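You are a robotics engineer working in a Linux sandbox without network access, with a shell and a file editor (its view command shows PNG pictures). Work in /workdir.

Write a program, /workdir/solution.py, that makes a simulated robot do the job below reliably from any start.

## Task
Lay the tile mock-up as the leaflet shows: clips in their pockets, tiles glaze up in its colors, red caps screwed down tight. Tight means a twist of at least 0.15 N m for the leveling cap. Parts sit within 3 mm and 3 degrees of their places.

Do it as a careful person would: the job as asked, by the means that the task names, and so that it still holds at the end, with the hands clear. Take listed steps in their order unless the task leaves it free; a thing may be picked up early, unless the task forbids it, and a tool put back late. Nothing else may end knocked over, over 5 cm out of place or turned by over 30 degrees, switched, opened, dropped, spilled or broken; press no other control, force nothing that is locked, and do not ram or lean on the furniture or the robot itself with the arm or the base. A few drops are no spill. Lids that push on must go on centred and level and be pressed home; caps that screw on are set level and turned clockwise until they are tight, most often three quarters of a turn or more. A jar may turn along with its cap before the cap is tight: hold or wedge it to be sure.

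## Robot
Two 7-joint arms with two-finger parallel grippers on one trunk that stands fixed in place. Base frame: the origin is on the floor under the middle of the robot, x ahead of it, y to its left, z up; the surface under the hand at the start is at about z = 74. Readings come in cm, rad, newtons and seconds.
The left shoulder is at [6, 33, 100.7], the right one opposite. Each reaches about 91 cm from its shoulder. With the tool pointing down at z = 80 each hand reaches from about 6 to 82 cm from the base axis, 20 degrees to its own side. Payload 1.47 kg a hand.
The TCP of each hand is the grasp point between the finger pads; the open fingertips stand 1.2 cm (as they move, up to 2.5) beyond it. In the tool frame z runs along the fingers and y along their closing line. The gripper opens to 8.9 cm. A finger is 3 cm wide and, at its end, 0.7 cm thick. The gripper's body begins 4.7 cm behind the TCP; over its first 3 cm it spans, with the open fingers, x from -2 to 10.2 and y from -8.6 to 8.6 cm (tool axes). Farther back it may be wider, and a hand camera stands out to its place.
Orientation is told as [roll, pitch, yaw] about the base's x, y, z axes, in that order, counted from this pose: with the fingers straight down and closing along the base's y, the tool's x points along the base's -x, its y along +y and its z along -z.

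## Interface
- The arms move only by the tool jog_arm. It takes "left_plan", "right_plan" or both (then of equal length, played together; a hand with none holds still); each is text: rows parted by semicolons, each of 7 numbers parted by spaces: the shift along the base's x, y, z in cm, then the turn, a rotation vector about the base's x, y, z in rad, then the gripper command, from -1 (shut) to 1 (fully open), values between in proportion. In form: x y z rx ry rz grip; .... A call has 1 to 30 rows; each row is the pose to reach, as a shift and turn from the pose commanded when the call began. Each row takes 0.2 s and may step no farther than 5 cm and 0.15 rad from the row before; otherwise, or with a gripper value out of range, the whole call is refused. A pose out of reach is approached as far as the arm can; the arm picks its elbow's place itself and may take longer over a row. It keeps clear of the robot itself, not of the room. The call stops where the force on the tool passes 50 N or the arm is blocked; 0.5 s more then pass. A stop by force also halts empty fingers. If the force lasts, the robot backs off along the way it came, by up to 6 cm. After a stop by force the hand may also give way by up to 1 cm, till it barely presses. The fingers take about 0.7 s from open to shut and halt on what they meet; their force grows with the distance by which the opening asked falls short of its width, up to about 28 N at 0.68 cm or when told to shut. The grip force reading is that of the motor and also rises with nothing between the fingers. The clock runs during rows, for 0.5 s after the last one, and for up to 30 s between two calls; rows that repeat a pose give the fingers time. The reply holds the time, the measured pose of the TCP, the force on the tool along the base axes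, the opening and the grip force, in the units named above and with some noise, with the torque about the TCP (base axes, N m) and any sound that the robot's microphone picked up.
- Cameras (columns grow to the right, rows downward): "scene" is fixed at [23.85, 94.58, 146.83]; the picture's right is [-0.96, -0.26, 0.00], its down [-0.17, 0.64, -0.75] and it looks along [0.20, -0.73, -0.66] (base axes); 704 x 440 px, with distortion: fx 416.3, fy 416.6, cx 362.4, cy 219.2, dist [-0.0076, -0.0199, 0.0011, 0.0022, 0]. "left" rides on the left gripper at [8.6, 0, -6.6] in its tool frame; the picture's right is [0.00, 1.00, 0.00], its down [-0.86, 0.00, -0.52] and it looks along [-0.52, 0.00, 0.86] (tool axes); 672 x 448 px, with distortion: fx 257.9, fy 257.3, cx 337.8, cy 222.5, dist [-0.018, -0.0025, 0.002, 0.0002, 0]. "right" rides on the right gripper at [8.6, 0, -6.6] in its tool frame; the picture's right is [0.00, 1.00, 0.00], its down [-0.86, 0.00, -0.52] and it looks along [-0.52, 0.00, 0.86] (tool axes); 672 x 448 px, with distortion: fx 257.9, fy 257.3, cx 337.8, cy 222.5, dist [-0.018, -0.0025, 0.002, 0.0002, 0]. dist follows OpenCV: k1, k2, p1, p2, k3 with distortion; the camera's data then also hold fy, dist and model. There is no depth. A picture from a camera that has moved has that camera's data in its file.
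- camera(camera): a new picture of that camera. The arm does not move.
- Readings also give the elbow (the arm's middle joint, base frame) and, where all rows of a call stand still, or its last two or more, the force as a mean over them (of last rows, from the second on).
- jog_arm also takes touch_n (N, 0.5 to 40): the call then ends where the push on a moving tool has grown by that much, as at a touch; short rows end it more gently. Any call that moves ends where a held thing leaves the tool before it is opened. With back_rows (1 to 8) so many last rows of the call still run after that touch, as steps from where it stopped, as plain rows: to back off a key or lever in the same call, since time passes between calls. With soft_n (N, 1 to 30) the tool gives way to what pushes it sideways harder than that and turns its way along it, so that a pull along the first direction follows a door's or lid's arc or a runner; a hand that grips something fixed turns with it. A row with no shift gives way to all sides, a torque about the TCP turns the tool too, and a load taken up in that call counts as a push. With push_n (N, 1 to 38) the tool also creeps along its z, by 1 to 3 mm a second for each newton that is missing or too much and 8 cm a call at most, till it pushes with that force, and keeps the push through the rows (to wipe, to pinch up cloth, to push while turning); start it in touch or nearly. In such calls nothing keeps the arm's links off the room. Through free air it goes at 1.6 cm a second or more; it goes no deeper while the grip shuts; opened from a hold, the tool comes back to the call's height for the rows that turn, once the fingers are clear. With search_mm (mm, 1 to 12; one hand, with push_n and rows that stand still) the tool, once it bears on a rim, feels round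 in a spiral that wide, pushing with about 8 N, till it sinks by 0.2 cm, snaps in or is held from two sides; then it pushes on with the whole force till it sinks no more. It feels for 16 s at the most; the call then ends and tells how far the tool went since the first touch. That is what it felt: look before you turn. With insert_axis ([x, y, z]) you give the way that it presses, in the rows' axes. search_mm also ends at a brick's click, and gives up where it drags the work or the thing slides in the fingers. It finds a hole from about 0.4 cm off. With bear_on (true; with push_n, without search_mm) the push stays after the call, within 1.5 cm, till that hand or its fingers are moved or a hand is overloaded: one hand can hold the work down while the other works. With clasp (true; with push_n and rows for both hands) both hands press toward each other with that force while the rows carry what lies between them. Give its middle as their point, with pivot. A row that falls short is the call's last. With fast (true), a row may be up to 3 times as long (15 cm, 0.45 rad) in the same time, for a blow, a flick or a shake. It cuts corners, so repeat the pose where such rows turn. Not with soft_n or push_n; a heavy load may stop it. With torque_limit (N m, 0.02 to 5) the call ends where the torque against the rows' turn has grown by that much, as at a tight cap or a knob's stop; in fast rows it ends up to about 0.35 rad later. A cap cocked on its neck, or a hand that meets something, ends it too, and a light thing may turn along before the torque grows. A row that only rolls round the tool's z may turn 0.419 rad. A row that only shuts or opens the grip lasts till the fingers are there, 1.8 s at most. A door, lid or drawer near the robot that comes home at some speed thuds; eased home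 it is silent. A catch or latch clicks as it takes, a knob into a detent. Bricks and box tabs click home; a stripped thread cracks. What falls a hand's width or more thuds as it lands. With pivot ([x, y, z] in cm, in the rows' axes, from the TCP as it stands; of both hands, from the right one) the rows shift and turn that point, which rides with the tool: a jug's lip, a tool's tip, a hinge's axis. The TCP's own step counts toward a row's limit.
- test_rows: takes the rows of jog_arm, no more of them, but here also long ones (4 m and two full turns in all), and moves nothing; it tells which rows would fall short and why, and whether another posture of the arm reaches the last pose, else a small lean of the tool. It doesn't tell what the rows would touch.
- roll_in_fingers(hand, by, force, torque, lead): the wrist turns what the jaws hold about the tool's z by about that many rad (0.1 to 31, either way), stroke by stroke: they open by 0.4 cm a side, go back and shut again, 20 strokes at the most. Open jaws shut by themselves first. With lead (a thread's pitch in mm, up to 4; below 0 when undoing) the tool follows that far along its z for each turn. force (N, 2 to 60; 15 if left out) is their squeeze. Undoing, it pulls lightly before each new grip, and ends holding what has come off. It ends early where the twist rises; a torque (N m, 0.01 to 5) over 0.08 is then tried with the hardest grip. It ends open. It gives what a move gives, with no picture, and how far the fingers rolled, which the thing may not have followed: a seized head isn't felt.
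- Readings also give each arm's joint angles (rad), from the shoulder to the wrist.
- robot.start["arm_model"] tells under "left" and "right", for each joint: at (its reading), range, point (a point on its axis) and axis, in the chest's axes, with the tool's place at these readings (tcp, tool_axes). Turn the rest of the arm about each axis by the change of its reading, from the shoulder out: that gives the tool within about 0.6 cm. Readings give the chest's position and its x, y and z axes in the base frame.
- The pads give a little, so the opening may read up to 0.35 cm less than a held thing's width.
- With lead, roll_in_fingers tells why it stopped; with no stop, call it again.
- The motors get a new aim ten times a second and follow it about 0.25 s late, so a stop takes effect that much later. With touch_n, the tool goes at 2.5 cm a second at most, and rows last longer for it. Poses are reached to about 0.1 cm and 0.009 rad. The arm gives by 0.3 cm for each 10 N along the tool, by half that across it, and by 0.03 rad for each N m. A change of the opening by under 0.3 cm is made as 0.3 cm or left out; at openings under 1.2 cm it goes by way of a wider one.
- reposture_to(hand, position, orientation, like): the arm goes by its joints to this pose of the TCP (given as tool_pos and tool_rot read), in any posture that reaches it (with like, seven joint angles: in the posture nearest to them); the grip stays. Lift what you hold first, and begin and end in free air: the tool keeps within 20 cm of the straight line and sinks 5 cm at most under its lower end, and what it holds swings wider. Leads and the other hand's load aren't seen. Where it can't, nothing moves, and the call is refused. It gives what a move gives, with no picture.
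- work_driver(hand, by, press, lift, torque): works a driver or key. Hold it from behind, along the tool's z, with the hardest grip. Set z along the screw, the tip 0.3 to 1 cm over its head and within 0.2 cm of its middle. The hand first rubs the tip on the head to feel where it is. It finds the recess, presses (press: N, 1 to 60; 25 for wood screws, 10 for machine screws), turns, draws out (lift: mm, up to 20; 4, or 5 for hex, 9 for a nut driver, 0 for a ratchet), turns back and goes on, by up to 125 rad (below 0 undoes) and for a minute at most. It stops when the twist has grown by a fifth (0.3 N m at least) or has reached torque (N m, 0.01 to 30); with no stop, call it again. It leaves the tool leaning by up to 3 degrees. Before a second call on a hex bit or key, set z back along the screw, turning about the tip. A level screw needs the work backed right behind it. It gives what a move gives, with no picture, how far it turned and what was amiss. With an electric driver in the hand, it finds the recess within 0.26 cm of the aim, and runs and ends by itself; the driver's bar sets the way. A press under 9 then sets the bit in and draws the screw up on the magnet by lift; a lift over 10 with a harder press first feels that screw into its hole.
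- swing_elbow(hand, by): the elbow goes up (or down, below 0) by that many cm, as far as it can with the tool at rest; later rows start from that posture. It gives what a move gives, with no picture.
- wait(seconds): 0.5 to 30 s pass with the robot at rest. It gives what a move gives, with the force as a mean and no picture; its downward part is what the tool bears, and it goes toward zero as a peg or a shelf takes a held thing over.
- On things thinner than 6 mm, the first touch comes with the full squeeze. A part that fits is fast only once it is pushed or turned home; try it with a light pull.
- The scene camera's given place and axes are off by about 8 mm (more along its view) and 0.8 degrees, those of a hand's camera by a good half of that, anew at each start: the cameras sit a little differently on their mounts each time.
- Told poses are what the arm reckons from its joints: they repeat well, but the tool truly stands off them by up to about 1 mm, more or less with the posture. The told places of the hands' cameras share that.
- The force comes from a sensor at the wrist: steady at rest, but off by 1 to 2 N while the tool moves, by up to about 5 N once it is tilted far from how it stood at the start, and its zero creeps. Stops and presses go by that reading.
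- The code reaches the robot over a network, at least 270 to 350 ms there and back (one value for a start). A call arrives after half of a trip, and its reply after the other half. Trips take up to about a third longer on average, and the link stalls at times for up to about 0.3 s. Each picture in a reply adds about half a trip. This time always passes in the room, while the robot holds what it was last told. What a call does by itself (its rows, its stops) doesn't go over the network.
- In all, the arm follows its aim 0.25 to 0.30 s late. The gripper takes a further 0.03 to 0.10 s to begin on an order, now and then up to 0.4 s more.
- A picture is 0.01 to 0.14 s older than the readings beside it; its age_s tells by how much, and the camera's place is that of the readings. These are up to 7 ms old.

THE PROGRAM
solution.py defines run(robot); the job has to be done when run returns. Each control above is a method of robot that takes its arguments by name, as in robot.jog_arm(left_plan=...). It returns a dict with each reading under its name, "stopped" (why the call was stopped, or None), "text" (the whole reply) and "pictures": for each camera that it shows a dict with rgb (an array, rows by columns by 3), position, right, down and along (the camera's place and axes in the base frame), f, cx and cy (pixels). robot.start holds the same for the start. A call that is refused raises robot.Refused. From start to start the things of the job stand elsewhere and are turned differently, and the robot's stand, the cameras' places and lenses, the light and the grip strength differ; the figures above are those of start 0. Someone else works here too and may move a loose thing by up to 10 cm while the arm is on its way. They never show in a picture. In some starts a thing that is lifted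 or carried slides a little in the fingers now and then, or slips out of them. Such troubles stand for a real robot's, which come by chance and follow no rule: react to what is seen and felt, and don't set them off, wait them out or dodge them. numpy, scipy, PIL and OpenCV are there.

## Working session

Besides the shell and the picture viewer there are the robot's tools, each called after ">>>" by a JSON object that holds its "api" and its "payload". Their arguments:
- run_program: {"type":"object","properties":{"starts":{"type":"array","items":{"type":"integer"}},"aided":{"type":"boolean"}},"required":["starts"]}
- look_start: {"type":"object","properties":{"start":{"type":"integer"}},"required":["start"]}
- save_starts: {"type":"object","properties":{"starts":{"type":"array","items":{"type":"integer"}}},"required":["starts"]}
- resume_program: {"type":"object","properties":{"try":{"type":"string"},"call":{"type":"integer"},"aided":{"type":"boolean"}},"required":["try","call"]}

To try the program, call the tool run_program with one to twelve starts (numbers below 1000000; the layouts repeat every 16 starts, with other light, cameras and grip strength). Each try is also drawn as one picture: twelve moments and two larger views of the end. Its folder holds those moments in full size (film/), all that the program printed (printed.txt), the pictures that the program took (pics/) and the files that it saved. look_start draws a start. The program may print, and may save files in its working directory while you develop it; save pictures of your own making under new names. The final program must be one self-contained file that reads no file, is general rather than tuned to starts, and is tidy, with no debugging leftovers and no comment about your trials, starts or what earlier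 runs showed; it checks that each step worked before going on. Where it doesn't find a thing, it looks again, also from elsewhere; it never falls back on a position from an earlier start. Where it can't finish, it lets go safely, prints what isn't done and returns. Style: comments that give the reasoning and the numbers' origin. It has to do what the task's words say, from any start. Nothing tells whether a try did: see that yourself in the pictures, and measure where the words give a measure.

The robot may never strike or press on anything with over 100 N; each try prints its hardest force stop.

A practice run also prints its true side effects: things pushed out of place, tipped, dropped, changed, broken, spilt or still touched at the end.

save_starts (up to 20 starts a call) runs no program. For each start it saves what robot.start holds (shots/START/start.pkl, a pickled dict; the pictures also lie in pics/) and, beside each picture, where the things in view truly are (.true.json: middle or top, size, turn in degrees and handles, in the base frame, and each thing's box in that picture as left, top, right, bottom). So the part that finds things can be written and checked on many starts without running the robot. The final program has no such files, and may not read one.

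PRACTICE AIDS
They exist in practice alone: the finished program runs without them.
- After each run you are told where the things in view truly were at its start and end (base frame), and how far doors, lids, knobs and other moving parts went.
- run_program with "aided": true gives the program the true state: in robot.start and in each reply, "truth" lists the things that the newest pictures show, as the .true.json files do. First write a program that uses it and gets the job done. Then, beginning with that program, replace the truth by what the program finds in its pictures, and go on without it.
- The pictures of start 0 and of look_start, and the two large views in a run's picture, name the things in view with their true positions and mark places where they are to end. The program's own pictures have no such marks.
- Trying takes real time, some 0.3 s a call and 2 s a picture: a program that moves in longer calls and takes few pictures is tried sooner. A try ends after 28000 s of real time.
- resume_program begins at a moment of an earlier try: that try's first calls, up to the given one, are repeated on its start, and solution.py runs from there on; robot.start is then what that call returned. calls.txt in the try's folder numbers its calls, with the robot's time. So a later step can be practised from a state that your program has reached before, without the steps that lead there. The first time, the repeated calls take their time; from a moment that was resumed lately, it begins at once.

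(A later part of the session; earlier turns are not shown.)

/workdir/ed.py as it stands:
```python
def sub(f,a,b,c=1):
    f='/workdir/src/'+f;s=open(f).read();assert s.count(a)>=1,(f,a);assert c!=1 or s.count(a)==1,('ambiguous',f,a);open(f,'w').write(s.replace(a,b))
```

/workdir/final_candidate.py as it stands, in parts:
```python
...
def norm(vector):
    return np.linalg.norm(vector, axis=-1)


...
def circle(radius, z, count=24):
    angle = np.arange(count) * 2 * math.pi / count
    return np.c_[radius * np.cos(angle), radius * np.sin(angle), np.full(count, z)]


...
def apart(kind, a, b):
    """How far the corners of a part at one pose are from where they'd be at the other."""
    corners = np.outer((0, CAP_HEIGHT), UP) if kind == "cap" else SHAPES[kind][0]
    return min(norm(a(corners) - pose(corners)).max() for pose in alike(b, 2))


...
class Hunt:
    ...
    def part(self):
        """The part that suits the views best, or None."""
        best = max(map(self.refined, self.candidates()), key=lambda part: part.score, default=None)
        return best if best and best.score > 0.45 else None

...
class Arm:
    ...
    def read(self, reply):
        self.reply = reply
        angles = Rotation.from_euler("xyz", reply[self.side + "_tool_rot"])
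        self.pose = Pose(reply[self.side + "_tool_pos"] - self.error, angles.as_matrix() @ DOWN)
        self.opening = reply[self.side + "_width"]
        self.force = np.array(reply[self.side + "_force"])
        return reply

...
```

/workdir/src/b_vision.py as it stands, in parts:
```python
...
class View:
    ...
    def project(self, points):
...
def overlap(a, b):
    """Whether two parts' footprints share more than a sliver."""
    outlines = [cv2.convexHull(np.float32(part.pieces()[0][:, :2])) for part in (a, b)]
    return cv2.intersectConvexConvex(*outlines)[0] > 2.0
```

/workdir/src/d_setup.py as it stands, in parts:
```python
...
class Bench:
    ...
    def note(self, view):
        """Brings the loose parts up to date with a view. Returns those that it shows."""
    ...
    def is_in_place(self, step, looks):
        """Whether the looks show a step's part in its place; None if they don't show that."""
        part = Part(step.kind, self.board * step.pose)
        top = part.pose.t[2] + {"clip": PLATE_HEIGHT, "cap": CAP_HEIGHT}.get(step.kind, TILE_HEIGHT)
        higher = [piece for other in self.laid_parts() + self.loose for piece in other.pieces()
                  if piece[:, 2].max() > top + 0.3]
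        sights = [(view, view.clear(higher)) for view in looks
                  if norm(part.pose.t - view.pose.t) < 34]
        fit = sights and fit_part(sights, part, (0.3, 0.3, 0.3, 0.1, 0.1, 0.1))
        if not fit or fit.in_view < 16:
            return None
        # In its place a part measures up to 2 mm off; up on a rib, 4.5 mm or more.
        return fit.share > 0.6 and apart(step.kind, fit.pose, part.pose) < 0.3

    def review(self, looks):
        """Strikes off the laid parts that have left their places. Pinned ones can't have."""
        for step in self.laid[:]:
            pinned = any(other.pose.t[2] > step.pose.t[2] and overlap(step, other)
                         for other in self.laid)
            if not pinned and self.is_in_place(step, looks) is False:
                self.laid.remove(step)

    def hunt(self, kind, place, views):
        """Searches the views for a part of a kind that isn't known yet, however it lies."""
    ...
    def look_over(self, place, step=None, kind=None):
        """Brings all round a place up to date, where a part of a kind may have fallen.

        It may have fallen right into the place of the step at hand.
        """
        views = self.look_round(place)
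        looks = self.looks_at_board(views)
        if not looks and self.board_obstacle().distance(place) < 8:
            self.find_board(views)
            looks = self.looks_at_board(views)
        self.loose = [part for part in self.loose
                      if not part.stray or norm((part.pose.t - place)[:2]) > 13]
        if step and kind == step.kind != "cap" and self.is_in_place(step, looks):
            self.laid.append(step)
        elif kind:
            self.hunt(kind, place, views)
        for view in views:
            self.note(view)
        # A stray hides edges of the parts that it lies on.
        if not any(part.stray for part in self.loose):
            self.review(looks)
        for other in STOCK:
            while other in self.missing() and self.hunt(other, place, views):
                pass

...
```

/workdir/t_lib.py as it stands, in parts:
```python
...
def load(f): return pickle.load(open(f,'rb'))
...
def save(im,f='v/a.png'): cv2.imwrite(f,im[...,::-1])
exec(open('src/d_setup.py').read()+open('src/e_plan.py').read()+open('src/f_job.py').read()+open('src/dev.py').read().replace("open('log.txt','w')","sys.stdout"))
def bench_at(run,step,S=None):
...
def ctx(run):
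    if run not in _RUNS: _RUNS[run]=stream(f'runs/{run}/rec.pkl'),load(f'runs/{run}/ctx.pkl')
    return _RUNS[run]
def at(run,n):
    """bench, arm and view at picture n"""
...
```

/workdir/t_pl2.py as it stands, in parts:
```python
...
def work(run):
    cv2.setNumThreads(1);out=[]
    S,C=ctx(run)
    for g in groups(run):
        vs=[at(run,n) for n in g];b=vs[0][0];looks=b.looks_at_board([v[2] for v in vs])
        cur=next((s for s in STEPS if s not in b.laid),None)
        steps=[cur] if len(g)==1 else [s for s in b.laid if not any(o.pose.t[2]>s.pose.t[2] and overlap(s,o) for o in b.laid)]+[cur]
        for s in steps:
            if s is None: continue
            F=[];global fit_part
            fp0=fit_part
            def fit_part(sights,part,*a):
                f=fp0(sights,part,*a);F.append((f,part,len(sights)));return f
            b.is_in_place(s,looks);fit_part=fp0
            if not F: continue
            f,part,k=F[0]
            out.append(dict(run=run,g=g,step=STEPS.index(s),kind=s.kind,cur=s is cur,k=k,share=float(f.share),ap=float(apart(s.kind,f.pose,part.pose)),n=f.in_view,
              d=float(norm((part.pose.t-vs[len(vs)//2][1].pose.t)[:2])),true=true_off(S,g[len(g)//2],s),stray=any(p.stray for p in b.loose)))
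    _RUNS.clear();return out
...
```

```bash
cd /workdir; cat > t_pl3.py <<'E'
import pickle,numpy as np
R=[r for r in pickle.load(open('pl2.pkl','rb')) if r['true'] and r['n']>=16]
def good(r): t=r['true'];return t[0]<0.25 and abs(t[1])<0.17 and t[2]<2 and t[3]<2
def f(r): return '%s %s st%d %s k%d d%.0f sh%.2f ap%.2f n%d true %.2f %.2f %.0f %d %s'%(r['run'][2:],r['g'][-1],r['step'],r['kind'],r['k'],r['d'],r['share'],r['ap'],r['n'],*r['true'],'STRAY'*r['stray'])
for name,sel in(('single',lambda r:len(r['g'])==1),('near<7',lambda r:len(r['g'])==3 and r['d']<7),('mid<16',lambda r:len(r['g'])==3 and 7<=r['d']<16),('far',lambda r:len(r['g'])==3 and r['d']>=16)):
    G=[r for r in R if sel(r) and good(r)];B=[r for r in R if sel(r) and not good(r)]
    print('==',name,len(G),'good; share pct',np.percentile([r['share'] for r in G],(0,1,5,25)).round(2),'ap pct',np.percentile([r['ap'] for r in G],(75,95,99,100)).round(2),len(B),'bad')
    for r in G:
        if r['share']<.8 or r['ap']>.3: print('  G',f(r))
    for r in B:
        if r['share']>.6 and r['ap']<.42: print('  B',f(r))
E
python3 t_pl3.py
```

```text
== single 316 good; share pct [0.77 0.83 0.9  0.98] ap pct [0.17 0.24 0.28 0.51] 78 bad
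  G 5_start22 128 st4 yellow k1 d0 sh0.80 ap0.13 n74 true 0.07 0.00 0 0 
  G 5_start27 122 st4 yellow k1 d0 sh0.77 ap0.20 n74 true 0.05 0.00 0 0 
  G 5_start27 213 st10 yellow k1 d0 sh1.00 ap0.30 n74 true 0.04 0.00 0 0 
  G 3_start15 228 st7 white k1 d0 sh0.93 ap0.51 n120 true 0.07 0.00 0 0 
  G 3_start27 153 st5 orange k1 d0 sh0.78 ap0.21 n69 true 0.12 0.00 0 0 
  G 3_start5 142 st5 orange k1 d0 sh0.93 ap0.32 n69 true 0.06 0.00 0 0 
  B 5_start18 365 st14 cap k1 d0 sh0.97 ap0.10 n96 true 38.94 -2.45 0 0 
  B 5_start18 381 st15 cap k1 d0 sh0.98 ap0.08 n93 true 33.72 -2.45 0 0 
  B 5_start18 426 st17 cap k1 d0 sh0.98 ap0.09 n93 true 15.52 -0.05 0 0 
  B 5_start19 316 st14 cap k1 d0 sh0.99 ap0.03 n94 true 54.27 -2.45 0 0 
  B 5_start19 348 st16 cap k1 d0 sh0.96 ap0.03 n94 true 25.68 -0.05 0 0 
  B 5_start19 364 st17 cap k1 d0 sh0.99 ap0.02 n93 true 13.43 -0.05 0 0 
  B 5_start20 365 st14 cap k1 d0 sh0.97 ap0.05 n93 true 15.42 -2.45 0 0 
  B 5_start20 381 st15 cap k1 d0 sh0.99 ap0.09 n93 true 16.76 -2.45 0 0 
  B 5_start20 396 st16 cap k1 d0 sh0.98 ap0.08 n93 true 28.73 -2.45 0 0 
  B 5_start22 312 st14 cap k1 d0 sh0.97 ap0.08 n94 true 54.03 -2.45 0 0 
  B 5_start22 328 st15 cap k1 d0 sh0.98 ap0.05 n94 true 40.86 -2.45 0 0 
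  B 5_start22 355 st16 cap k1 d0 sh0.97 ap0.07 n94 true 57.43 -2.45 0 0 
  B 5_start24 324 st14 cap k1 d0 sh0.96 ap0.07 n93 true 50.09 -2.45 0 0 
  B 5_start24 339 st15 cap k1 d0 sh0.97 ap0.07 n93 true 35.65 -2.45 0 0 
  B 5_start24 369 st17 cap k1 d0 sh0.99 ap0.06 n93 true 15.40 -0.05 0 0 
  B 5_start25 300 st14 cap k1 d0 sh0.96 ap0.09 n94 true 46.51 -2.45 0 0 
  B 5_start25 330 st16 cap k1 d0 sh0.97 ap0.06 n94 true 25.77 -0.05 0 0 
  B 5_start25 356 st17 cap k1 d0 sh0.96 ap0.07 n95 true 13.49 -0.05 0 0 
  B 5_start26 300 st14 cap k1 d0 sh0.99 ap0.03 n94 true 38.49 -2.45 0 0 
  B 5_start26 340 st16 cap k1 d0 sh0.97 ap0.04 n94 true 25.79 -0.05 0 0 
  B 5_start26 356 st17 cap k1 d0 sh0.98 ap0.07 n93 true 13.55 -0.05 0 0 
  B 5_start28 438 st14 cap k1 d0 sh0.99 ap0.08 n94 true 14.41 -2.45 0 0 
  B 5_start28 470 st16 cap k1 d0 sh0.97 ap0.07 n94 true 25.68 -0.05 0 0 
  B 5_start28 505 st17 cap k1 d0 sh0.97 ap0.14 n94 true 13.43 -0.05 0 0 
  B 5_start31 319 st14 cap k1 d0 sh0.97 ap0.11 n93 true 37.47 -2.45 0 0 
  B 5_start31 334 st15 cap k1 d0 sh0.98 ap0.07 n93 true 27.86 -2.45 0 0 
  B 5_start31 351 st16 cap k1 d0 sh0.98 ap0.06 n93 true 38.31 -2.45 0 0 
  B 5_start7 320 st14 cap k1 d0 sh0.99 ap0.07 n95 true 31.31 -2.45 0 0 
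  B 5_start7 336 st15 cap k1 d0 sh0.99 ap0.06 n94 true 23.99 -2.45 0 0 
  B 5_start7 379 st17 cap k1 d0 sh0.97 ap0.03 n94 true 15.50 -0.05 0 0 
  B 3_start14 68 st1 clip k1 d1 sh0.89 ap0.41 n19 true 0.01 0.15 2 8 
  B 3_start15 376 st14 cap k1 d0 sh0.98 ap0.09 n94 true 33.35 -2.45 0 0 
  B 3_start15 412 st15 cap k1 d0 sh0.97 ap0.12 n94 true 21.87 -2.45 0 0 
  B 3_start15 429 st16 cap k1 d0 sh0.96 ap0.10 n92 true 36.54 -2.45 0 0 
  B 3_start16 148 st4 yellow k1 d1 sh0.74 ap0.30 n74 true 0.70 0.20 0 3 
  B 3_start16 345 st12 teal k1 d1 sh0.70 ap0.38 n114 true 0.78 0.20 0 2 
  B 3_start16 420 st14 cap k1 d0 sh0.96 ap0.06 n94 true 29.17 -2.45 0 0 
  B 3_start16 436 st15 cap k1 d0 sh0.99 ap0.04 n94 true 23.96 -2.45 0 0 
  B 3_start16 478 st17 cap k1 d0 sh0.98 ap0.04 n94 true 15.49 -0.05 0 0 
  B 3_start17 385 st14 cap k1 d0 sh0.97 ap0.10 n94 true 53.49 -2.45 0 0 
  B 3_start17 413 st15 cap k1 d0 sh0.98 ap0.06 n94 true 29.28 -2.45 0 0 
  B 3_start17 457 st16 cap k1 d0 sh0.98 ap0.05 n94 true 61.43 -2.45 0 0 
  B 3_start2 268 st9 orange k1 d0 sh0.96 ap0.23 n69 true 0.26 0.00 1 0 
  B 3_start2 413 st15 cap k1 d0 sh0.99 ap0.07 n93 true 15.61 -0.05 0 0 
  B 3_start2 431 st16 cap k1 d0 sh0.97 ap0.06 n93 true 13.39 -0.05 0 0 
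  B 3_start2 584 st17 cap k1 d0 sh0.95 ap0.11 n94 true 13.47 -0.05 0 0 
  B 3_start27 312 st14 cap k1 d0 sh0.97 ap0.11 n94 true 33.59 -2.45 0 0 
  B 3_start27 327 st15 cap k1 d0 sh0.99 ap0.06 n94 true 23.72 -2.45 0 0 
  B 3_start27 342 st16 cap k1 d0 sh0.99 ap0.03 n94 true 35.22 -2.45 0 0 
  B 3_start28 389 st14 cap k1 d0 sh0.98 ap0.08 n94 true 14.38 -2.45 0 0 
  B 3_start28 404 st15 cap k1 d0 sh0.96 ap0.05 n94 true 23.60 -2.45 0 0 
  B 3_start28 434 st17 cap k1 d0 sh0.97 ap0.04 n95 true 15.49 -0.05 0 0 
  B 3_start29 339 st10 yellow k1 d0 sh0.99 ap0.22 n74 true 0.25 0.00 0 0 
  B 3_start29 444 st15 cap k1 d0 sh0.95 ap0.06 n94 true 15.59 -0.05 0 0 
  B 3_start29 459 st16 cap k1 d0 sh0.97 ap0.07 n94 true 13.39 -0.05 0 0 
  B 3_start29 474 st17 cap k1 d0 sh0.94 ap0.05 n94 true 13.55 -0.05 0 0 
  B 3_start3 328 st12 teal k1 d1 sh0.70 ap0.30 n116 true 0.52 0.20 1 2 
  B 3_start3 401 st14 cap k1 d0 sh0.97 ap0.19 n94 true 56.84 -2.45 0 0 
  B 3_start3 418 st15 cap k1 d0 sh0.99 ap0.06 n94 true 42.36 -2.45 0 0 
  B 3_start3 434 st16 cap k1 d0 sh0.96 ap0.02 n94 true 62.14 -2.45 0 0 
  B 3_start4 311 st10 yellow k1 d0 sh0.91 ap0.22 n74 true 0.26 0.00 0 0 
  B 3_start4 380 st14 cap k1 d0 sh0.96 ap0.09 n94 true 15.42 -2.45 0 0 
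  B 3_start4 407 st15 cap k1 d0 sh0.96 ap0.11 n95 true 16.76 -2.45 0 0 
  B 3_start4 455 st17 cap k1 d0 sh0.95 ap0.07 n94 true 15.58 -0.05 0 0 
  B 3_start5 333 st14 cap k1 d0 sh0.98 ap0.19 n94 true 33.22 -2.45 0 0 
  B 3_start5 348 st15 cap k1 d0 sh0.94 ap0.21 n94 true 22.59 -2.45 0 0 
  B 3_start5 398 st17 cap k1 d0 sh0.89 ap0.11 n94 true 15.50 -0.05 0 0 
  B 3_start6 138 st4 yellow k1 d1 sh0.70 ap0.41 n74 true 0.94 0.20 0 4 
  B 3_start6 286 st12 teal k1 d1 sh0.70 ap0.35 n118 true 0.73 0.20 0 2 
  B 3_start6 354 st14 cap k1 d0 sh0.99 ap0.09 n94 true 54.03 -2.45 0 0 
  B 3_start6 370 st15 cap k1 d0 sh0.98 ap0.07 n94 true 40.86 -2.45 0 0 
  B 3_start6 397 st16 cap k1 d0 sh0.97 ap0.06 n94 true 57.43 -2.45 0 0 
== near<7 150 good; share pct [0.45 0.48 0.55 0.92] ap pct [0.13 0.19 0.67 0.85] 79 bad
  G 5_start24 284 st12 teal k3 d2 sh0.45 ap0.35 n352 true 0.07 0.00 0 0 
  G 3_start15 202 st0 clip k3 d5 sh0.63 ap0.09 n84 true 0.10 -0.05 0 0 
  G 3_start15 213 st0 clip k3 d5 sh0.61 ap0.10 n82 true 0.10 -0.05 0 0 
  G 3_start15 263 st5 orange k3 d4 sh0.47 ap0.20 n202 true 0.20 0.00 0 0 
  G 3_start16 222 st0 clip k3 d5 sh0.57 ap0.10 n83 true 0.03 -0.05 0 0 
  G 3_start16 233 st0 clip k3 d5 sh0.52 ap0.07 n81 true 0.13 0.05 0 1 
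  G 3_start16 244 st0 clip k3 d5 sh0.56 ap0.09 n81 true 0.03 -0.05 0 0 
  G 3_start16 253 st0 clip k3 d5 sh0.57 ap0.08 n84 true 0.03 -0.05 0 0 
  G 3_start17 227 st6 white k3 d7 sh0.67 ap0.10 n351 true 0.11 0.00 0 0 
  G 3_start17 443 st9 orange k3 d3 sh0.74 ap0.16 n199 true 0.15 0.00 0 0 
  G 3_start17 443 st12 teal k3 d5 sh0.88 ap0.31 n350 true 0.07 0.00 0 0 
  G 3_start2 210 st0 clip k3 d5 sh0.55 ap0.08 n95 true 0.12 -0.05 0 0 
  G 3_start2 220 st0 clip k3 d5 sh0.50 ap0.09 n96 true 0.12 -0.05 0 0 
  G 3_start3 344 st12 teal k3 d0 sh0.71 ap0.70 n355 true 0.08 0.00 0 0 
  G 3_start3 353 st12 teal k3 d0 sh0.66 ap0.85 n355 true 0.08 0.00 0 0 
  G 3_start4 238 st6 white k3 d7 sh0.52 ap0.63 n355 true 0.03 0.00 0 0 
  G 3_start4 402 st5 orange k3 d3 sh0.80 ap0.15 n196 true 0.18 0.00 1 0 
  G 3_start4 425 st9 orange k3 d3 sh0.76 ap0.15 n197 true 0.02 0.00 0 0 
  G 3_start5 148 st1 clip k3 d3 sh0.55 ap0.09 n82 true 0.00 -0.05 0 0 
  G 3_start5 168 st0 clip k3 d5 sh0.67 ap0.11 n82 true 0.00 -0.05 1 0 
  G 3_start5 179 st0 clip k3 d5 sh0.52 ap0.11 n93 true 0.00 -0.05 1 0 
  B 5_start18 433 st14 cap k3 d7 sh0.99 ap0.15 n264 true 13.44 -0.05 0 0 
  B 5_start18 433 st17 cap k3 d7 sh0.97 ap0.07 n263 true 15.52 -0.05 0 0 
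  B 5_start19 371 st14 cap k3 d7 sh0.98 ap0.06 n266 true 15.50 -0.05 0 0 
  B 5_start19 371 st17 cap k3 d7 sh0.98 ap0.06 n259 true 13.43 -0.05 0 0 
  B 5_start20 418 st14 cap k3 d7 sh0.98 ap0.06 n269 true 13.46 -0.05 0 0 
  B 5_start22 378 st14 cap k3 d7 sh0.98 ap0.09 n264 true 13.47 -0.05 0 0 
  B 5_start24 376 st14 cap k3 d7 sh0.98 ap0.08 n262 true 13.29 -0.05 0 0 
  B 5_start24 376 st17 cap k3 d7 sh0.97 ap0.06 n267 true 15.40 -0.05 0 0 
  B 5_start25 362 st14 cap k3 d7 sh0.98 ap0.05 n262 true 15.59 -0.05 0 0 
  B 5_start25 362 st17 cap k3 d7 sh0.99 ap0.08 n274 true 13.49 -0.05 0 0 
  B 5_start26 363 st14 cap k3 d7 sh0.99 ap0.05 n265 true 15.57 -0.05 0 0 
  B 5_start26 363 st17 cap k3 d7 sh0.99 ap0.04 n268 true 13.55 -0.05 0 0 
  B 5_start28 511 st14 cap k3 d7 sh0.97 ap0.06 n260 true 15.51 -0.05 0 0 
  B 5_start28 511 st17 cap k3 d7 sh0.99 ap0.04 n266 true 13.43 -0.05 0 0 
  B 5_start31 374 st14 cap k3 d7 sh0.99 ap0.07 n264 true 13.40 -0.05 0 0 
  B 5_start7 385 st14 cap k3 d7 sh0.98 ap0.06 n266 true 13.43 -0.05 0 0 
  B 5_start7 385 st17 cap k3 d7 sh0.98 ap0.05 n269 true 15.50 -0.05 0 0 
  B 3_start15 452 st14 cap k3 d7 sh0.99 ap0.11 n262 true 13.48 -0.05 0 0 
  B 3_start16 484 st14 cap k3 d7 sh0.99 ap0.06 n265 true 13.42 -0.05 0 0 
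  B 3_start16 484 st17 cap k3 d7 sh0.97 ap0.03 n263 true 15.49 -0.05 0 0 
  B 3_start17 480 st14 cap k3 d7 sh0.99 ap0.05 n265 true 13.48 -0.05 0 0 
  B 3_start2 545 st15 cap k3 d3 sh0.99 ap0.04 n261 true 15.51 -0.05 0 0 
  B 3_start2 590 st17 cap k3 d7 sh0.98 ap0.09 n258 true 13.47 -0.05 0 0 
  B 3_start27 365 st14 cap k3 d7 sh0.99 ap0.10 n264 true 13.47 -0.05 0 0 
  B 3_start28 441 st17 cap k3 d6 sh0.99 ap0.04 n264 true 15.49 -0.05 0 0 
  B 3_start29 481 st17 cap k3 d7 sh0.99 ap0.02 n260 true 13.55 -0.05 0 0 
  B 3_start3 457 st14 cap k3 d7 sh0.97 ap0.02 n267 true 13.56 -0.05 0 0 
  B 3_start4 462 st14 cap k3 d7 sh0.99 ap0.02 n262 true 13.52 -0.05 0 0 
  B 3_start4 462 st17 cap k3 d7 sh1.00 ap0.06 n266 true 15.58 -0.05 0 0 
  B 3_start5 405 st14 cap k3 d7 sh1.00 ap0.05 n266 true 13.43 -0.05 0 0 
  B 3_start5 405 st17 cap k3 d7 sh0.99 ap0.09 n258 true 15.50 -0.05 0 0 
  B 3_start6 420 st14 cap k3 d7 sh1.00 ap0.09 n266 true 13.39 -0.05 0 0 
== mid<16 455 good; share pct [0.75 0.82 0.9  0.96] ap pct [0.14 0.21 0.26 0.42] 85 bad
  G 5_start24 284 st11 teal k3 d8 sh0.76 ap0.07 n326 true 0.11 0.00 0 0 
  G 5_start27 285 st9 orange k3 d12 sh0.98 ap0.30 n135 true 0.06 0.00 1 0 
  G 3_start17 443 st11 teal k3 d9 sh0.75 ap0.12 n323 true 0.11 0.00 0 0 
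  G 3_start3 385 st9 orange k3 d12 sh0.93 ap0.42 n138 true 0.16 0.00 0 0 
  B 5_start18 411 st15 cap k3 d7 sh0.98 ap0.05 n264 true 25.69 -0.05 0 0 
  B 5_start18 433 st15 cap k3 d13 sh0.96 ap0.08 n263 true 25.69 -0.05 0 0 
  B 5_start19 371 st16 cap k3 d13 sh0.94 ap0.06 n178 true 25.68 -0.05 0 0 
  B 5_start20 418 st15 cap k3 d13 sh0.93 ap0.09 n193 true 13.38 -0.05 0 0 
  B 5_start20 418 st16 cap k3 d13 sh0.97 ap0.03 n266 true 15.52 -0.05 0 0 
  B 5_start22 378 st15 cap k3 d13 sh0.94 ap0.08 n273 true 13.50 -0.05 0 0 
  B 5_start22 378 st16 cap k3 d13 sh0.94 ap0.15 n134 true 15.43 -0.05 0 0 
  B 5_start24 376 st15 cap k3 d13 sh0.97 ap0.03 n177 true 25.54 -0.05 0 0 
  B 5_start25 362 st16 cap k3 d13 sh0.93 ap0.02 n254 true 25.77 -0.05 0 0 
  B 5_start26 363 st16 cap k3 d13 sh0.99 ap0.08 n93 true 25.79 -0.05 0 0 
  B 5_start28 490 st14 cap k3 d14 sh0.93 ap0.05 n74 true 15.51 -0.05 0 0 
  B 5_start28 490 st16 cap k3 d16 sh0.92 ap0.10 n271 true 25.68 -0.05 0 0 
  B 5_start28 511 st16 cap k3 d13 sh0.97 ap0.08 n206 true 25.68 -0.05 0 0 
  B 5_start31 374 st15 cap k3 d13 sh0.96 ap0.04 n199 true 13.35 -0.05 0 0 
  B 5_start31 374 st16 cap k3 d13 sh0.96 ap0.06 n249 true 15.50 -0.05 0 0 
  B 5_start7 385 st15 cap k3 d13 sh0.98 ap0.07 n162 true 25.68 -0.05 0 0 
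  B 3_start15 396 st14 cap k3 d7 sh0.99 ap0.10 n262 true 33.35 -2.45 0 0 
  B 3_start15 452 st15 cap k3 d13 sh0.99 ap0.11 n157 true 13.43 -0.05 0 0 
  B 3_start15 452 st16 cap k3 d13 sh0.93 ap0.08 n285 true 15.50 -0.05 0 0 
  B 3_start16 484 st15 cap k3 d13 sh0.99 ap0.09 n192 true 25.66 -0.05 0 0 
  B 3_start17 408 st14 cap k3 d15 sh0.83 ap0.09 n77 true 44.44 -2.45 0 0 
  B 3_start17 443 st14 cap k3 d10 sh0.99 ap0.02 n206 true 53.80 -2.45 0 0 
  B 3_start17 480 st15 cap k3 d13 sh0.95 ap0.04 n272 true 13.43 -0.05 0 0 
  B 3_start17 480 st16 cap k3 d13 sh0.97 ap0.11 n124 true 15.50 -0.05 0 0 
  B 3_start2 349 st9 orange k3 d12 sh0.94 ap0.14 n113 true 0.26 0.00 1 0 
  B 3_start2 372 st9 orange k3 d11 sh0.96 ap0.14 n192 true 0.26 0.00 1 0 
  B 3_start2 397 st9 orange k3 d9 sh0.90 ap0.27 n171 true 0.26 0.00 1 0 
  B 3_start2 514 st16 cap k3 d10 sh0.98 ap0.08 n258 true 13.39 -0.05 0 0 
  B 3_start2 552 st16 cap k3 d8 sh0.96 ap0.04 n275 true 13.39 -0.05 0 0 
  B 3_start2 590 st15 cap k3 d13 sh0.94 ap0.07 n237 true 15.51 -0.05 0 0 
  B 3_start2 590 st16 cap k3 d13 sh0.93 ap0.08 n197 true 13.39 -0.05 0 0 
  B 3_start27 365 st15 cap k3 d13 sh0.95 ap0.07 n253 true 13.50 -0.05 0 0 
  B 3_start27 365 st16 cap k3 d13 sh0.94 ap0.09 n162 true 15.43 -0.05 0 0 
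  B 3_start28 441 st14 cap k3 d7 sh0.97 ap0.02 n265 true 13.42 -0.05 0 0 
  B 3_start28 441 st15 cap k3 d13 sh0.92 ap0.03 n258 true 25.66 -0.05 0 0 
  B 3_start29 412 st10 yellow k3 d12 sh0.93 ap0.07 n212 true 0.25 0.00 0 0 
  B 3_start29 481 st10 yellow k3 d12 sh0.97 ap0.07 n211 true 0.25 0.00 0 0 
  B 3_start29 481 st15 cap k3 d13 sh0.97 ap0.03 n218 true 15.59 -0.05 0 0 
  B 3_start29 481 st16 cap k3 d13 sh0.96 ap0.06 n238 true 13.39 -0.05 0 0 
  B 3_start3 457 st15 cap k3 d13 sh0.94 ap0.06 n283 true 13.40 -0.05 0 0 
  B 3_start3 457 st16 cap k3 d13 sh0.98 ap0.08 n115 true 15.59 -0.05 0 0 
  B 3_start4 363 st10 yellow k3 d12 sh0.97 ap0.21 n191 true 0.26 0.00 0 0 
  B 3_start4 402 st10 yellow k3 d8 sh0.91 ap0.17 n222 true 0.26 0.00 0 0 
  B 3_start4 402 st14 cap k3 d15 sh0.90 ap0.06 n222 true 15.42 -2.45 0 0 
  B 3_start4 425 st14 cap k3 d10 sh0.94 ap0.03 n217 true 10.19 -0.05 0 0 
  B 3_start4 462 st10 yellow k3 d12 sh0.99 ap0.18 n193 true 0.26 0.00 0 0 
  B 3_start4 462 st15 cap k3 d13 sh0.92 ap0.05 n200 true 25.78 -0.05 0 0 
  B 3_start5 368 st14 cap k3 d7 sh0.98 ap0.05 n265 true 12.36 -0.05 0 0 
  B 3_start5 405 st15 cap k3 d13 sh0.97 ap0.07 n230 true 25.68 -0.05 0 0 
  B 3_start6 420 st15 cap k3 d13 sh0.95 ap0.04 n281 true 13.41 -0.05 0 0 
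  B 3_start6 420 st16 cap k3 d13 sh0.98 ap0.12 n123 true 15.43 -0.05 0 0 
== far 195 good; share pct [0.58 0.79 0.85 0.96] ap pct [0.14 0.31 0.43 0.53] 45 bad
  G 5_start18 280 st8 teal k2 d22 sh1.00 ap0.36 n105 true 0.11 0.00 0 0 
  G 5_start7 236 st7 white k3 d16 sh0.58 ap0.43 n241 true 0.07 0.00 0 0 
  G 3_start16 361 st8 teal k3 d19 sh0.79 ap0.21 n175 true 0.09 0.00 0 0 
  G 3_start17 340 st10 yellow k2 d20 sh0.92 ap0.35 n100 true 0.09 0.00 0 0 
  G 3_start17 408 st12 teal k2 d24 sh0.94 ap0.43 n154 true 0.07 0.00 0 0 
  G 3_start2 507 st14 cap k2 d24 sh0.80 ap0.30 n79 true 0.04 -0.05 0 0 
  G 3_start2 569 st14 cap k3 d21 sh0.79 ap0.20 n160 true 0.04 -0.05 0 0 
  G 3_start28 224 st4 yellow k2 d20 sh0.92 ap0.53 n127 true 0.17 0.00 0 0 
  G 3_start28 329 st10 yellow k3 d20 sh0.95 ap0.31 n146 true 0.08 0.00 1 0 
  G 3_start3 334 st4 yellow k3 d17 sh0.94 ap0.40 n111 true 0.08 0.00 0 0 
  G 3_start3 334 st5 orange k2 d25 sh1.00 ap0.32 n22 true 0.16 0.00 0 0 
  G 3_start3 334 st10 yellow k3 d20 sh0.79 ap0.17 n148 true 0.15 0.00 0 0 
  G 3_start3 344 st4 yellow k3 d17 sh0.94 ap0.35 n107 true 0.08 0.00 0 0 
  G 3_start3 344 st10 yellow k3 d20 sh0.75 ap0.15 n146 true 0.15 0.00 0 0 
  G 3_start3 353 st4 yellow k3 d17 sh0.94 ap0.37 n108 true 0.08 0.00 0 0 
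  G 3_start3 364 st4 yellow k3 d17 sh0.93 ap0.37 n107 true 0.08 0.00 0 0 
  B 5_start18 411 st14 cap k2 d22 sh0.87 ap0.10 n55 true 13.44 -0.05 0 0 
  B 3_start17 443 st15 cap k2 d22 sh0.95 ap0.04 n19 true 38.43 -2.45 0 0 
  B 3_start2 311 st9 orange k1 d24 sh1.00 ap0.37 n24 true 0.26 0.00 1 0 
  B 3_start2 507 st15 cap k3 d20 sh0.95 ap0.06 n119 true 15.51 -0.05 0 0 
  B 3_start2 507 st16 cap k3 d23 sh0.81 ap0.08 n111 true 13.39 -0.05 0 0 
  B 3_start2 520 st16 cap k2 d20 sh0.90 ap0.28 n105 true 13.39 -0.05 0 0 
  B 3_start2 539 st15 cap k3 d17 sh0.94 ap0.04 n142 true 15.51 -0.05 0 0 
  B 3_start2 545 st16 cap k2 d23 sh0.83 ap0.26 n70 true 13.39 -0.05 0 0 
  B 3_start2 552 st15 cap k2 d22 sh1.00 ap0.08 n25 true 15.51 -0.05 0 0 
  B 3_start2 569 st16 cap k3 d20 sh0.83 ap0.17 n118 true 13.39 -0.05 0 0 
  B 3_start4 425 st10 yellow k3 d20 sh0.99 ap0.19 n141 true 0.26 0.00 0 0 
  B 3_start4 425 st15 cap k2 d22 sh1.00 ap0.05 n20 true 21.98 -0.05 0 0 
  B 3_start5 368 st15 cap k3 d16 sh0.95 ap0.08 n190 true 23.41 -0.05 0 0 
```

```bash
cd /workdir; python3 - <<'E'
s=open('t_pl2.py').read()
s=s.replace("f=fp0(sights,part,*a);F.append((f,part,len(sights)));return f","f=fp0(sights,part,*a);F.append((f,part,len(sights),fp0(sights,part,(0.15,0.15,0.08,0.005,0.005,0.02),(3,2))));return f")
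s=s.replace("f,part,k=F[0]","f,part,k,f2=F[0]").replace("n=f.in_view,","n=f.in_view,sh2=float(f2.share),ap2=float(apart(s.kind,f2.pose,part.pose)),")
open('t_pl2.py','w').write(s)
E
python3 t_pl2.py; cat > t_pl3.py <<'E'
import pickle,numpy as np
R=[r for r in pickle.load(open('pl2.pkl','rb')) if r['true'] and r['n']>=16]
def good(r): t=r['true'];return t[0]<0.28 and abs(t[1])<0.17 and t[2]<2 and t[3]<2 or r['kind']=='cap' and t[0]>9 and (not r['cur'] or len(r['g'])==1)
def f(r): return '%s %s st%d %s k%d d%.0f sh%.2f ap%.2f | %.2f %.2f n%d true %.2f %.2f %.0f %d %s'%(r['run'][2:],r['g'][-1],r['step'],r['kind'],r['k'],r['d'],r['share'],r['ap'],r['sh2'],r['ap2'],r['n'],*r['true'],'cur'*r['cur'])
for name,sel in(('single',lambda r:len(r['g'])==1),('near<7',lambda r:len(r['g'])==3 and r['d']<7),('mid<16',lambda r:len(r['g'])==3 and 7<=r['d']<16),('far',lambda r:len(r['g'])==3 and r['d']>=16)):
    G=[r for r in R if sel(r) and good(r)];B=[r for r in R if sel(r) and not good(r)]
    print('==',name,len(G),'good; share pct',np.percentile([r['sh2'] for r in G],(0,1,5,25)).round(2),'ap pct',np.percentile([r['ap2'] for r in G],(75,95,99,100)).round(2),len(B),'bad')
    for r in G:
        if (r['sh2']<.8 or r['ap2']>.25) and (r['kind']!='clip' or r['cur']): print('  G',f(r))
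    for r in B:
        if r['sh2']>.6 and r['ap2']<.35: print('  B',f(r))
E
python3 t_pl3.py
```

```text
1486
== single 382 good; share pct [0.63 0.67 0.77 0.96] ap pct [0.11 0.15 0.18 0.19] 12 bad
  G 5_start20 201 st4 yellow k1 d0 sh0.91 ap0.22 | 0.76 0.07 n74 true 0.04 0.00 0 0 cur
  G 5_start20 219 st5 orange k1 d0 sh0.97 ap0.27 | 0.77 0.06 n69 true 0.13 0.00 0 0 cur
  G 5_start20 297 st10 yellow k1 d0 sh0.99 ap0.25 | 0.76 0.07 n74 true 0.17 0.00 1 0 cur
  G 5_start22 128 st4 yellow k1 d0 sh0.80 ap0.13 | 0.73 0.05 n74 true 0.07 0.00 0 0 cur
  G 5_start24 222 st9 orange k1 d0 sh0.88 ap0.24 | 0.67 0.09 n69 true 0.06 0.00 0 0 cur
  G 5_start25 153 st5 orange k1 d0 sh0.94 ap0.18 | 0.75 0.08 n69 true 0.08 0.00 0 0 cur
  G 5_start26 217 st9 orange k1 d0 sh0.93 ap0.22 | 0.65 0.11 n69 true 0.16 0.00 0 0 cur
  G 5_start27 122 st4 yellow k1 d0 sh0.77 ap0.20 | 0.74 0.11 n74 true 0.05 0.00 0 0 cur
  G 5_start27 137 st5 orange k1 d0 sh0.84 ap0.27 | 0.77 0.03 n69 true 0.05 0.00 0 0 cur
  G 5_start28 177 st4 yellow k1 d0 sh0.91 ap0.25 | 0.77 0.09 n74 true 0.06 0.00 0 0 cur
  G 5_start31 174 st5 orange k1 d0 sh0.86 ap0.20 | 0.75 0.10 n69 true 0.13 0.00 1 0 cur
  G 5_start7 142 st4 yellow k1 d0 sh0.99 ap0.15 | 0.76 0.07 n74 true 0.06 0.00 0 0 cur
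  G 5_start7 157 st5 orange k1 d0 sh0.87 ap0.17 | 0.80 0.06 n69 true 0.06 0.00 0 0 cur
  G 3_start15 167 st4 yellow k1 d0 sh0.95 ap0.17 | 0.73 0.13 n74 true 0.09 0.00 0 0 cur
  G 3_start15 182 st5 orange k1 d0 sh0.84 ap0.23 | 0.76 0.10 n68 true 0.20 0.00 0 0 cur
  G 3_start16 301 st9 orange k1 d0 sh0.91 ap0.19 | 0.70 0.07 n68 true 0.05 0.00 0 0 cur
  G 3_start16 316 st10 yellow k1 d0 sh0.92 ap0.12 | 0.72 0.07 n74 true 0.08 0.00 1 0 cur
  G 3_start17 178 st4 yellow k1 d0 sh0.89 ap0.17 | 0.78 0.09 n74 true 0.09 0.00 0 0 cur
  G 3_start2 268 st9 orange k1 d0 sh0.96 ap0.23 | 0.74 0.07 n69 true 0.26 0.00 1 0 cur
  G 3_start27 153 st5 orange k1 d0 sh0.78 ap0.21 | 0.67 0.07 n69 true 0.12 0.00 0 0 cur
  G 3_start28 196 st5 orange k1 d0 sh0.93 ap0.21 | 0.73 0.06 n68 true 0.09 0.00 0 0 cur
  G 3_start29 162 st5 orange k1 d0 sh0.83 ap0.22 | 0.77 0.09 n69 true 0.16 0.00 0 0 cur
  G 3_start4 202 st5 orange k1 d0 sh1.00 ap0.17 | 0.78 0.13 n68 true 0.18 0.00 1 0 cur
  G 3_start4 311 st10 yellow k1 d0 sh0.91 ap0.22 | 0.63 0.13 n74 true 0.26 0.00 0 0 cur
  G 3_start5 142 st5 orange k1 d0 sh0.93 ap0.32 | 0.64 0.16 n69 true 0.06 0.00 0 0 cur
  B 3_start3 184 st4 yellow k1 d1 sh0.70 ap0.48 | 0.69 0.21 n74 true 0.77 0.20 0 4 cur
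  B 3_start6 138 st4 yellow k1 d1 sh0.70 ap0.41 | 0.70 0.15 n74 true 0.94 0.20 0 4 cur
  B 3_start6 286 st12 teal k1 d1 sh0.70 ap0.35 | 0.70 0.17 n118 true 0.73 0.20 0 2 cur
== near<7 182 good; share pct [0.47 0.48 0.56 0.95] ap pct [0.09 0.14 0.18 0.18] 47 bad
  G 5_start24 284 st12 teal k3 d2 sh0.45 ap0.35 | 0.47 0.06 n352 true 0.07 0.00 0 0 
  G 3_start15 263 st5 orange k3 d4 sh0.47 ap0.20 | 0.48 0.18 n202 true 0.20 0.00 0 0 
  G 3_start17 227 st6 white k3 d7 sh0.67 ap0.10 | 0.67 0.10 n351 true 0.11 0.00 0 0 
  G 3_start17 443 st9 orange k3 d3 sh0.74 ap0.16 | 0.73 0.15 n199 true 0.15 0.00 0 0 
  G 3_start17 443 st12 teal k3 d5 sh0.88 ap0.31 | 0.80 0.10 n350 true 0.07 0.00 0 0 
  G 3_start4 238 st6 white k3 d7 sh0.52 ap0.63 | 0.53 0.11 n355 true 0.03 0.00 0 0 
  G 3_start4 402 st5 orange k3 d3 sh0.80 ap0.15 | 0.77 0.08 n196 true 0.18 0.00 1 0 
  G 3_start4 425 st9 orange k3 d3 sh0.76 ap0.15 | 0.76 0.14 n197 true 0.02 0.00 0 0 
  B 3_start14 75 st1 clip k3 d0 sh1.00 ap0.63 | 0.87 0.35 n98 true 0.01 0.15 2 8 cur
== mid<16 506 good; share pct [0.76 0.82 0.88 0.95] ap pct [0.11 0.16 0.2  0.23] 34 bad
  G 5_start24 284 st11 teal k3 d8 sh0.76 ap0.07 | 0.76 0.04 n326 true 0.11 0.00 0 0 
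  G 3_start17 443 st11 teal k3 d9 sh0.75 ap0.12 | 0.77 0.12 n323 true 0.11 0.00 0 0 
  G 3_start5 368 st12 teal k3 d8 sh0.85 ap0.16 | 0.80 0.14 n339 true 0.16 0.00 0 0 
  B 3_start16 253 st4 yellow k3 d12 sh0.90 ap0.67 | 0.67 0.27 n162 true 0.60 0.20 0 3 
== far 208 good; share pct [0.4  0.68 0.77 0.92] ap pct [0.1  0.15 0.19 0.3 ] 32 bad
  G 5_start18 280 st8 teal k2 d22 sh1.00 ap0.36 | 1.00 0.30 n105 true 0.11 0.00 0 0 
  G 5_start26 309 st8 teal k2 d27 sh1.00 ap0.14 | 0.68 0.14 n38 true 0.02 0.00 1 0 
  G 5_start28 348 st10 yellow k2 d27 sh1.00 ap0.27 | 0.40 0.09 n21 true 0.06 0.00 1 0 
  G 3_start15 263 st4 yellow k3 d21 sh1.00 ap0.16 | 0.76 0.10 n31 true 0.09 0.00 0 0 
  G 3_start16 351 st5 orange k2 d25 sh1.00 ap0.25 | 0.74 0.05 n40 true 0.06 0.00 0 0 
  G 3_start16 361 st5 orange k2 d25 sh1.00 ap0.28 | 0.72 0.04 n42 true 0.06 0.00 0 0 
  G 3_start17 340 st10 yellow k2 d20 sh0.92 ap0.35 | 0.66 0.14 n100 true 0.09 0.00 0 0 
  G 3_start17 408 st12 teal k2 d24 sh0.94 ap0.43 | 0.77 0.12 n154 true 0.07 0.00 0 0 
  G 3_start2 311 st9 orange k1 d24 sh1.00 ap0.37 | 0.74 0.08 n24 true 0.26 0.00 1 0 
  G 3_start2 507 st14 cap k2 d24 sh0.80 ap0.30 | 0.79 0.11 n79 true 0.04 -0.05 0 0 
  G 3_start2 539 st13 white k2 d24 sh0.87 ap0.27 | 0.76 0.05 n108 true 0.12 0.00 0 0 
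  G 3_start2 569 st14 cap k3 d21 sh0.79 ap0.20 | 0.77 0.14 n160 true 0.04 -0.05 0 0 
  G 3_start28 224 st4 yellow k2 d20 sh0.92 ap0.53 | 0.68 0.05 n127 true 0.17 0.00 0 0 
  G 3_start3 334 st4 yellow k3 d17 sh0.94 ap0.40 | 0.78 0.16 n111 true 0.08 0.00 0 0 
  G 3_start3 344 st4 yellow k3 d17 sh0.94 ap0.35 | 0.79 0.16 n107 true 0.08 0.00 0 0 
  G 3_start3 353 st4 yellow k3 d17 sh0.94 ap0.37 | 0.80 0.15 n108 true 0.08 0.00 0 0 
```

```bash
cd /workdir; python3 - <<'E'
from ed import sub
sub('d_setup.py','''        fit = sights and fit_part(sights, part, (0.3, 0.3, 0.3, 0.1, 0.1, 0.1))
        if not fit or fit.in_view < 16:
            return None
        # In its place a part measures up to 2 mm off; up on a rib, 4.5 mm or more.
        return fit.share > 0.6 and apart(step.kind, fit.pose, part.pose) < 0.3

    def review(self, looks):
        """Strikes off the laid parts that have left their places. Pinned ones can't have."""
        for step in self.laid[:]:
            pinned = any(other.pose.t[2] > step.pose.t[2] and overlap(step, other)
                         for other in self.laid)
            if not pinned and self.is_in_place(step, looks) is False:
                self.laid.remove(step)
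''','''        free = sights and fit_part(sights, part, (0.3, 0.3, 0.3, 0.1, 0.1, 0.1))
        if not free or free.in_view < 16:
            return None
        # The free fit may take a tile's lower edge for its upper one; held level it can't.
        level = fit_part(sights, part, (0.15, 0.15, 0.08, 0.005, 0.005, 0.02), (3, 2))
        # In its place a part measures up to 2 mm off; up on a rib, 4.5 mm or more. A tile
        # that is shifted lengthwise bears out its long edges only, which scores about 0.7.
        return any(fit.share > 0.8 and apart(step.kind, fit.pose, part.pose) < limit
                   for fit, limit in ((free, 0.3), (level, 0.25)))

    def review(self, place, looks):
        """Strikes off the laid parts round a place that have left theirs. Pinned ones can't have.

        Beyond 16 cm the looks are too slanted to tell.
        """
        for step in self.laid[:]:
            pinned = any(other.pose.t[2] > step.pose.t[2] and overlap(step, other)
                         for other in self.laid)
            if (not pinned and norm((self.board(step.pose.t) - place)[:2]) < 16
                    and self.is_in_place(step, looks) is False):
                self.laid.remove(step)
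''')
sub('d_setup.py','''        if step and kind == step.kind != "cap" and self.is_in_place(step, looks):
            self.laid.append(step)
        elif kind:
            self.hunt(kind, place, views)
        for view in views:
            self.note(view)
        # A stray hides edges of the parts that it lies on.
        if not any(part.stray for part in self.loose):
            self.review(looks)
''','''        found = True
        if step and kind == step.kind != "cap" and self.is_in_place(step, looks):
            self.laid.append(step)
        elif kind:
            found = self.hunt(kind, place, views)
        for view in views:
            self.note(view)
        # A stray hides edges of the parts that it lies on.
        if found and not any(part.stray for part in self.loose):
            self.review(place, looks)
''')
E
grep -n "is False\|is True\|is None" src/[a-f]*.py | grep -v "is None" ; grep -v "camera\|^   \|^  #" runs/033_start14/log.txt | sed -n '8,60p' | cut -c1-170; cat runs/033_start14/printed.txt | cut -c1-300 | head
```

```text
src/d_setup.py:301:                    and self.is_in_place(step, looks) is False):
LOOKOVER [56.2 21.  75. ] clip
HUNT clip cl(56.41 20.96 75.28 y91.4 t8.9) s1.00 STRAY;
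HUNT yellow False
HUNT cap False
MOVE CARRY c0.13 left clip w0.4 lean0.00 c0.00 cl(56.41 20.96 75.28 y91.4 t8.9) s1.00 STRAY; -> (44.30 20.24 74.00 y-0.0 t0.0)
PUT (44.30 20.24 74.00 y-0.0 t0.0)
MOVE CARRY c0.37 left clip w0.4 lean0.00 c0.00 cl(44.32 20.25 74.00 y179.9 t0.0) s0.90; -> (56.08 20.93 75.00 y89.9 t0.0)
STEP 2 clip [-11.6  -5.5  -0.4] call 99 cpu 18
MOVE CARRY c0.49 right clip w0.4 lean0.00 c0.00 cl(61.35 -39.22 74.00 y36.7 t0.0) s0.85; -> (67.03 -2.31 75.00 y89.9 t0.0)
SABOTAGE ('topple', 'clip', None, 2) [ 62.3 -29.8  74. ]
SETBACK Astray a clip sabotaged in complete _sab
LOOKOVER [ 62.3 -29.8  74. ] clip
HUNT clip False
HUNT clip False
MOVE CARRY c0.46 right clip w0.4 lean0.00 c0.00 cl(52.30 -29.05 74.00 y119.9 t0.0) s0.88; -> (66.75 -2.12 75.00 y89.9 t0.0)
STEP 3 clip [ 3.9 -5.5 -0.4] call 133 cpu 25
LOOKOVER [ 46.  -37.9  74. ] clip
HUNT clip False
HUNT clip False
LOOKOVER [ 46.  -18.4  74. ] clip
HUNT clip False
HUNT clip False
LOOKOVER [46.   1.2 74. ] clip
HUNT clip False
HUNT clip False
LOOKOVER [46.  20.7 74. ] clip
HUNT clip False
HUNT clip False
LOOKOVER [46.  40.2 74. ] clip
HUNT clip False
HUNT clip False
LOOKOVER [46.  59.8 74. ] clip
HUNT clip False
HUNT clip False
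LOOKOVER [ 64.3 -37.9  74. ] clip
HUNT clip False
HUNT clip False
LOOKOVER [ 64.3 -18.4  74. ] clip
HUNT clip cl(59.84 -21.92 75.31 y104.4 t95.7) s0.75 STRAY;
MOVE None
SETBACK Astray a clip lies where no hand gets at it in complete fetch
LOOKOVER [ 59.8 -21.9  75.3] clip
HUNT clip False
HUNT clip False
MOVE CARRY c1.20 left clip w0.4 lean0.00 c0.00 cl(34.83 53.81 74.00 y87.6 t0.0) s0.51; -> (66.87 13.27 75.00 y89.9 t0.0)
SETBACK Astray a clip isn't where it was in fetch take reach_round approach
LOOKOVER [34.8 53.8 74. ] clip
HUNT clip False
HUNT clip False
MOVE CARRY c1.23 left clip w0.4 lean0.00 c0.00 cl(34.85 53.82 74.00 y87.0 t0.0) s0.56; -> (66.87 13.27 75.00 y89.9 t0.0)
SETBACK Astray a clip isn't where it was in fetch take reach_round approach
LOOKOVER [34.9 53.8 74. ] clip
HUNT clip False
Stopped: a clip lies where no hand gets at it. Not in place: clip, yellow tile, orange tile, white tile, white tile, teal tile, orange tile, yellow tile, teal tile, teal tile, white tile, cap, cap, cap, cap.
```

```bash
cd /workdir; grep -n "LOOKOVER\|HUNT clip cl" runs/033_start14/log.txt | head -14 | cut -c1-100; cat t_hunt.py | head -30; python3 - <<'E'
exec(open('t_lib.py').read())
run='033_start14'
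S,C=ctx(run)
ns=[n for n in C if 111<n<=117];print(ns)
vs=[at(run,n) for n in ns]
for t in S[ns[0]][2]['truth']:
    if 'clip' in t['name']: print(t)
ims=[]
for b,a,v in vs:
    p=v.project(np.array([[59.3,-20.4,75.]]))[0];print(p)
    im=np.uint8(v.rgb).copy();cv2.circle(im,tuple(np.int32(p)),50,(255,0,255),1);ims.append(im)
save(np.vstack([np.hstack(ims[:2]),np.hstack([ims[2],ims[2]*0])]))
E
```

```text
91:LOOKOVER [56.2 21.  75. ] clip
103:HUNT clip cl(56.41 20.96 75.28 y91.4 t8.9) s1.00 STRAY;
159:LOOKOVER [ 62.3 -29.8  74. ] clip
257:LOOKOVER [ 46.  -37.9  74. ] clip
270:LOOKOVER [ 46.  -18.4  74. ] clip
285:LOOKOVER [46.   1.2 74. ] clip
302:LOOKOVER [46.  20.7 74. ] clip
320:LOOKOVER [46.  40.2 74. ] clip
335:LOOKOVER [46.  59.8 74. ] clip
348:LOOKOVER [ 64.3 -37.9  74. ] clip
362:LOOKOVER [ 64.3 -18.4  74. ] clip
372:HUNT clip cl(59.84 -21.92 75.31 y104.4 t95.7) s0.75 STRAY;
376:LOOKOVER [ 59.8 -21.9  75.3] clip
451:LOOKOVER [34.8 53.8 74. ] clip
from t_cases import *
ims=[]
sel=sys.argv[1:]
extra={}
for run,kind,ns,pl in cases():
    V=[at(run,n) for n in ns];b=V[0][0];views=[v for _,_,v in V];S,_=ctx(run)
    known=b.loose+b.laid_parts()+extra.setdefault(run,[]);t0=time.time()
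    H=Hunt(kind,pl,views,b.board,known,leaflet_pieces(b.leaflet));c=H.candidates();R=[H.refined(p) for p in c];p=max(R,key=lambda p:p.score,default=None)
    T=[t for n in ns for t in S[n][2]['truth'] if 'board' not in t['name']]
    if p:
        mid=p.pose((0,0,max(q[:,2].max() for q in SHAPES[kind])/2));t=min(T,key=lambda t:norm(t['centre']-mid))
        print(run[:3],ns[1],kind,'raw %.2f'%c[0].score,fp(p.pose),'s%.2f'%p.score,'| mid',mid.round(2),'T',t['name'],t['centre'],t['yaw'],t['tilt'],'%.1fs'%(time.time()-t0))
        if p.score>.45: extra[run].append(p)
    else: print(run,ns,kind,None)
    v=views[1];im=np.uint8(v.rgb).copy()
    if p:
        for q in p.pieces(): cv2.polylines(im,[cv2.convexHull(np.int32(np.round(v.project(q)*8)))],1,(255,0,255),1,shift=3)
    cc=v.project(np.r_[pl,b.table+2]);im=np.pad(im,((150,150),(150,150),(0,0)))[int(cc[1])+20:int(cc[1])+280,int(cc[0]):int(cc[0])+300].copy()
    cv2.putText(im,'%s %d'%(run[:3],ns[1]),(2,14),0,.5,(0,0,255),1);ims.append(im)
ims+=[ims[0]*0]*(-len(ims)%5);save(np.vstack([np.hstack(ims[i:i+5]) for i in range(0,len(ims),5)]))
[113, 115, 117]
{'name': 'leveling clip', 'centre': [52.2, -29.0, 75.9], 'size': [3.0, 3.4, 3.9], 'yaw': -61.0, 'tilt': 0, 'foot_top_z': [74.0, 77.9]}
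{'name': 'leveling clip', 'centre': [59.3, -20.4, 75.0], 'size': [3.0, 3.4, 3.9], 'yaw': 105.0, 'tilt': 105, 'foot_top_z': [73.1, 77.0]}
{'name': 'leveling clip', 'centre': [56.0, 5.4, 76.9], 'size': [3.0, 3.4, 3.9], 'yaw': 90.0, 'tilt': 0, 'foot_top_z': [75.0, 78.9]}
{'name': 'leveling clip', 'centre': [56.2, 20.9, 76.9], 'size': [3.0, 3.4, 3.9], 'yaw': -90.0, 'tilt': 0, 'foot_top_z': [75.0, 78.9]}
[336.0648026   64.59440051]
[222.48443934 235.0289703 ]
[386.04981186 296.17319384]
```

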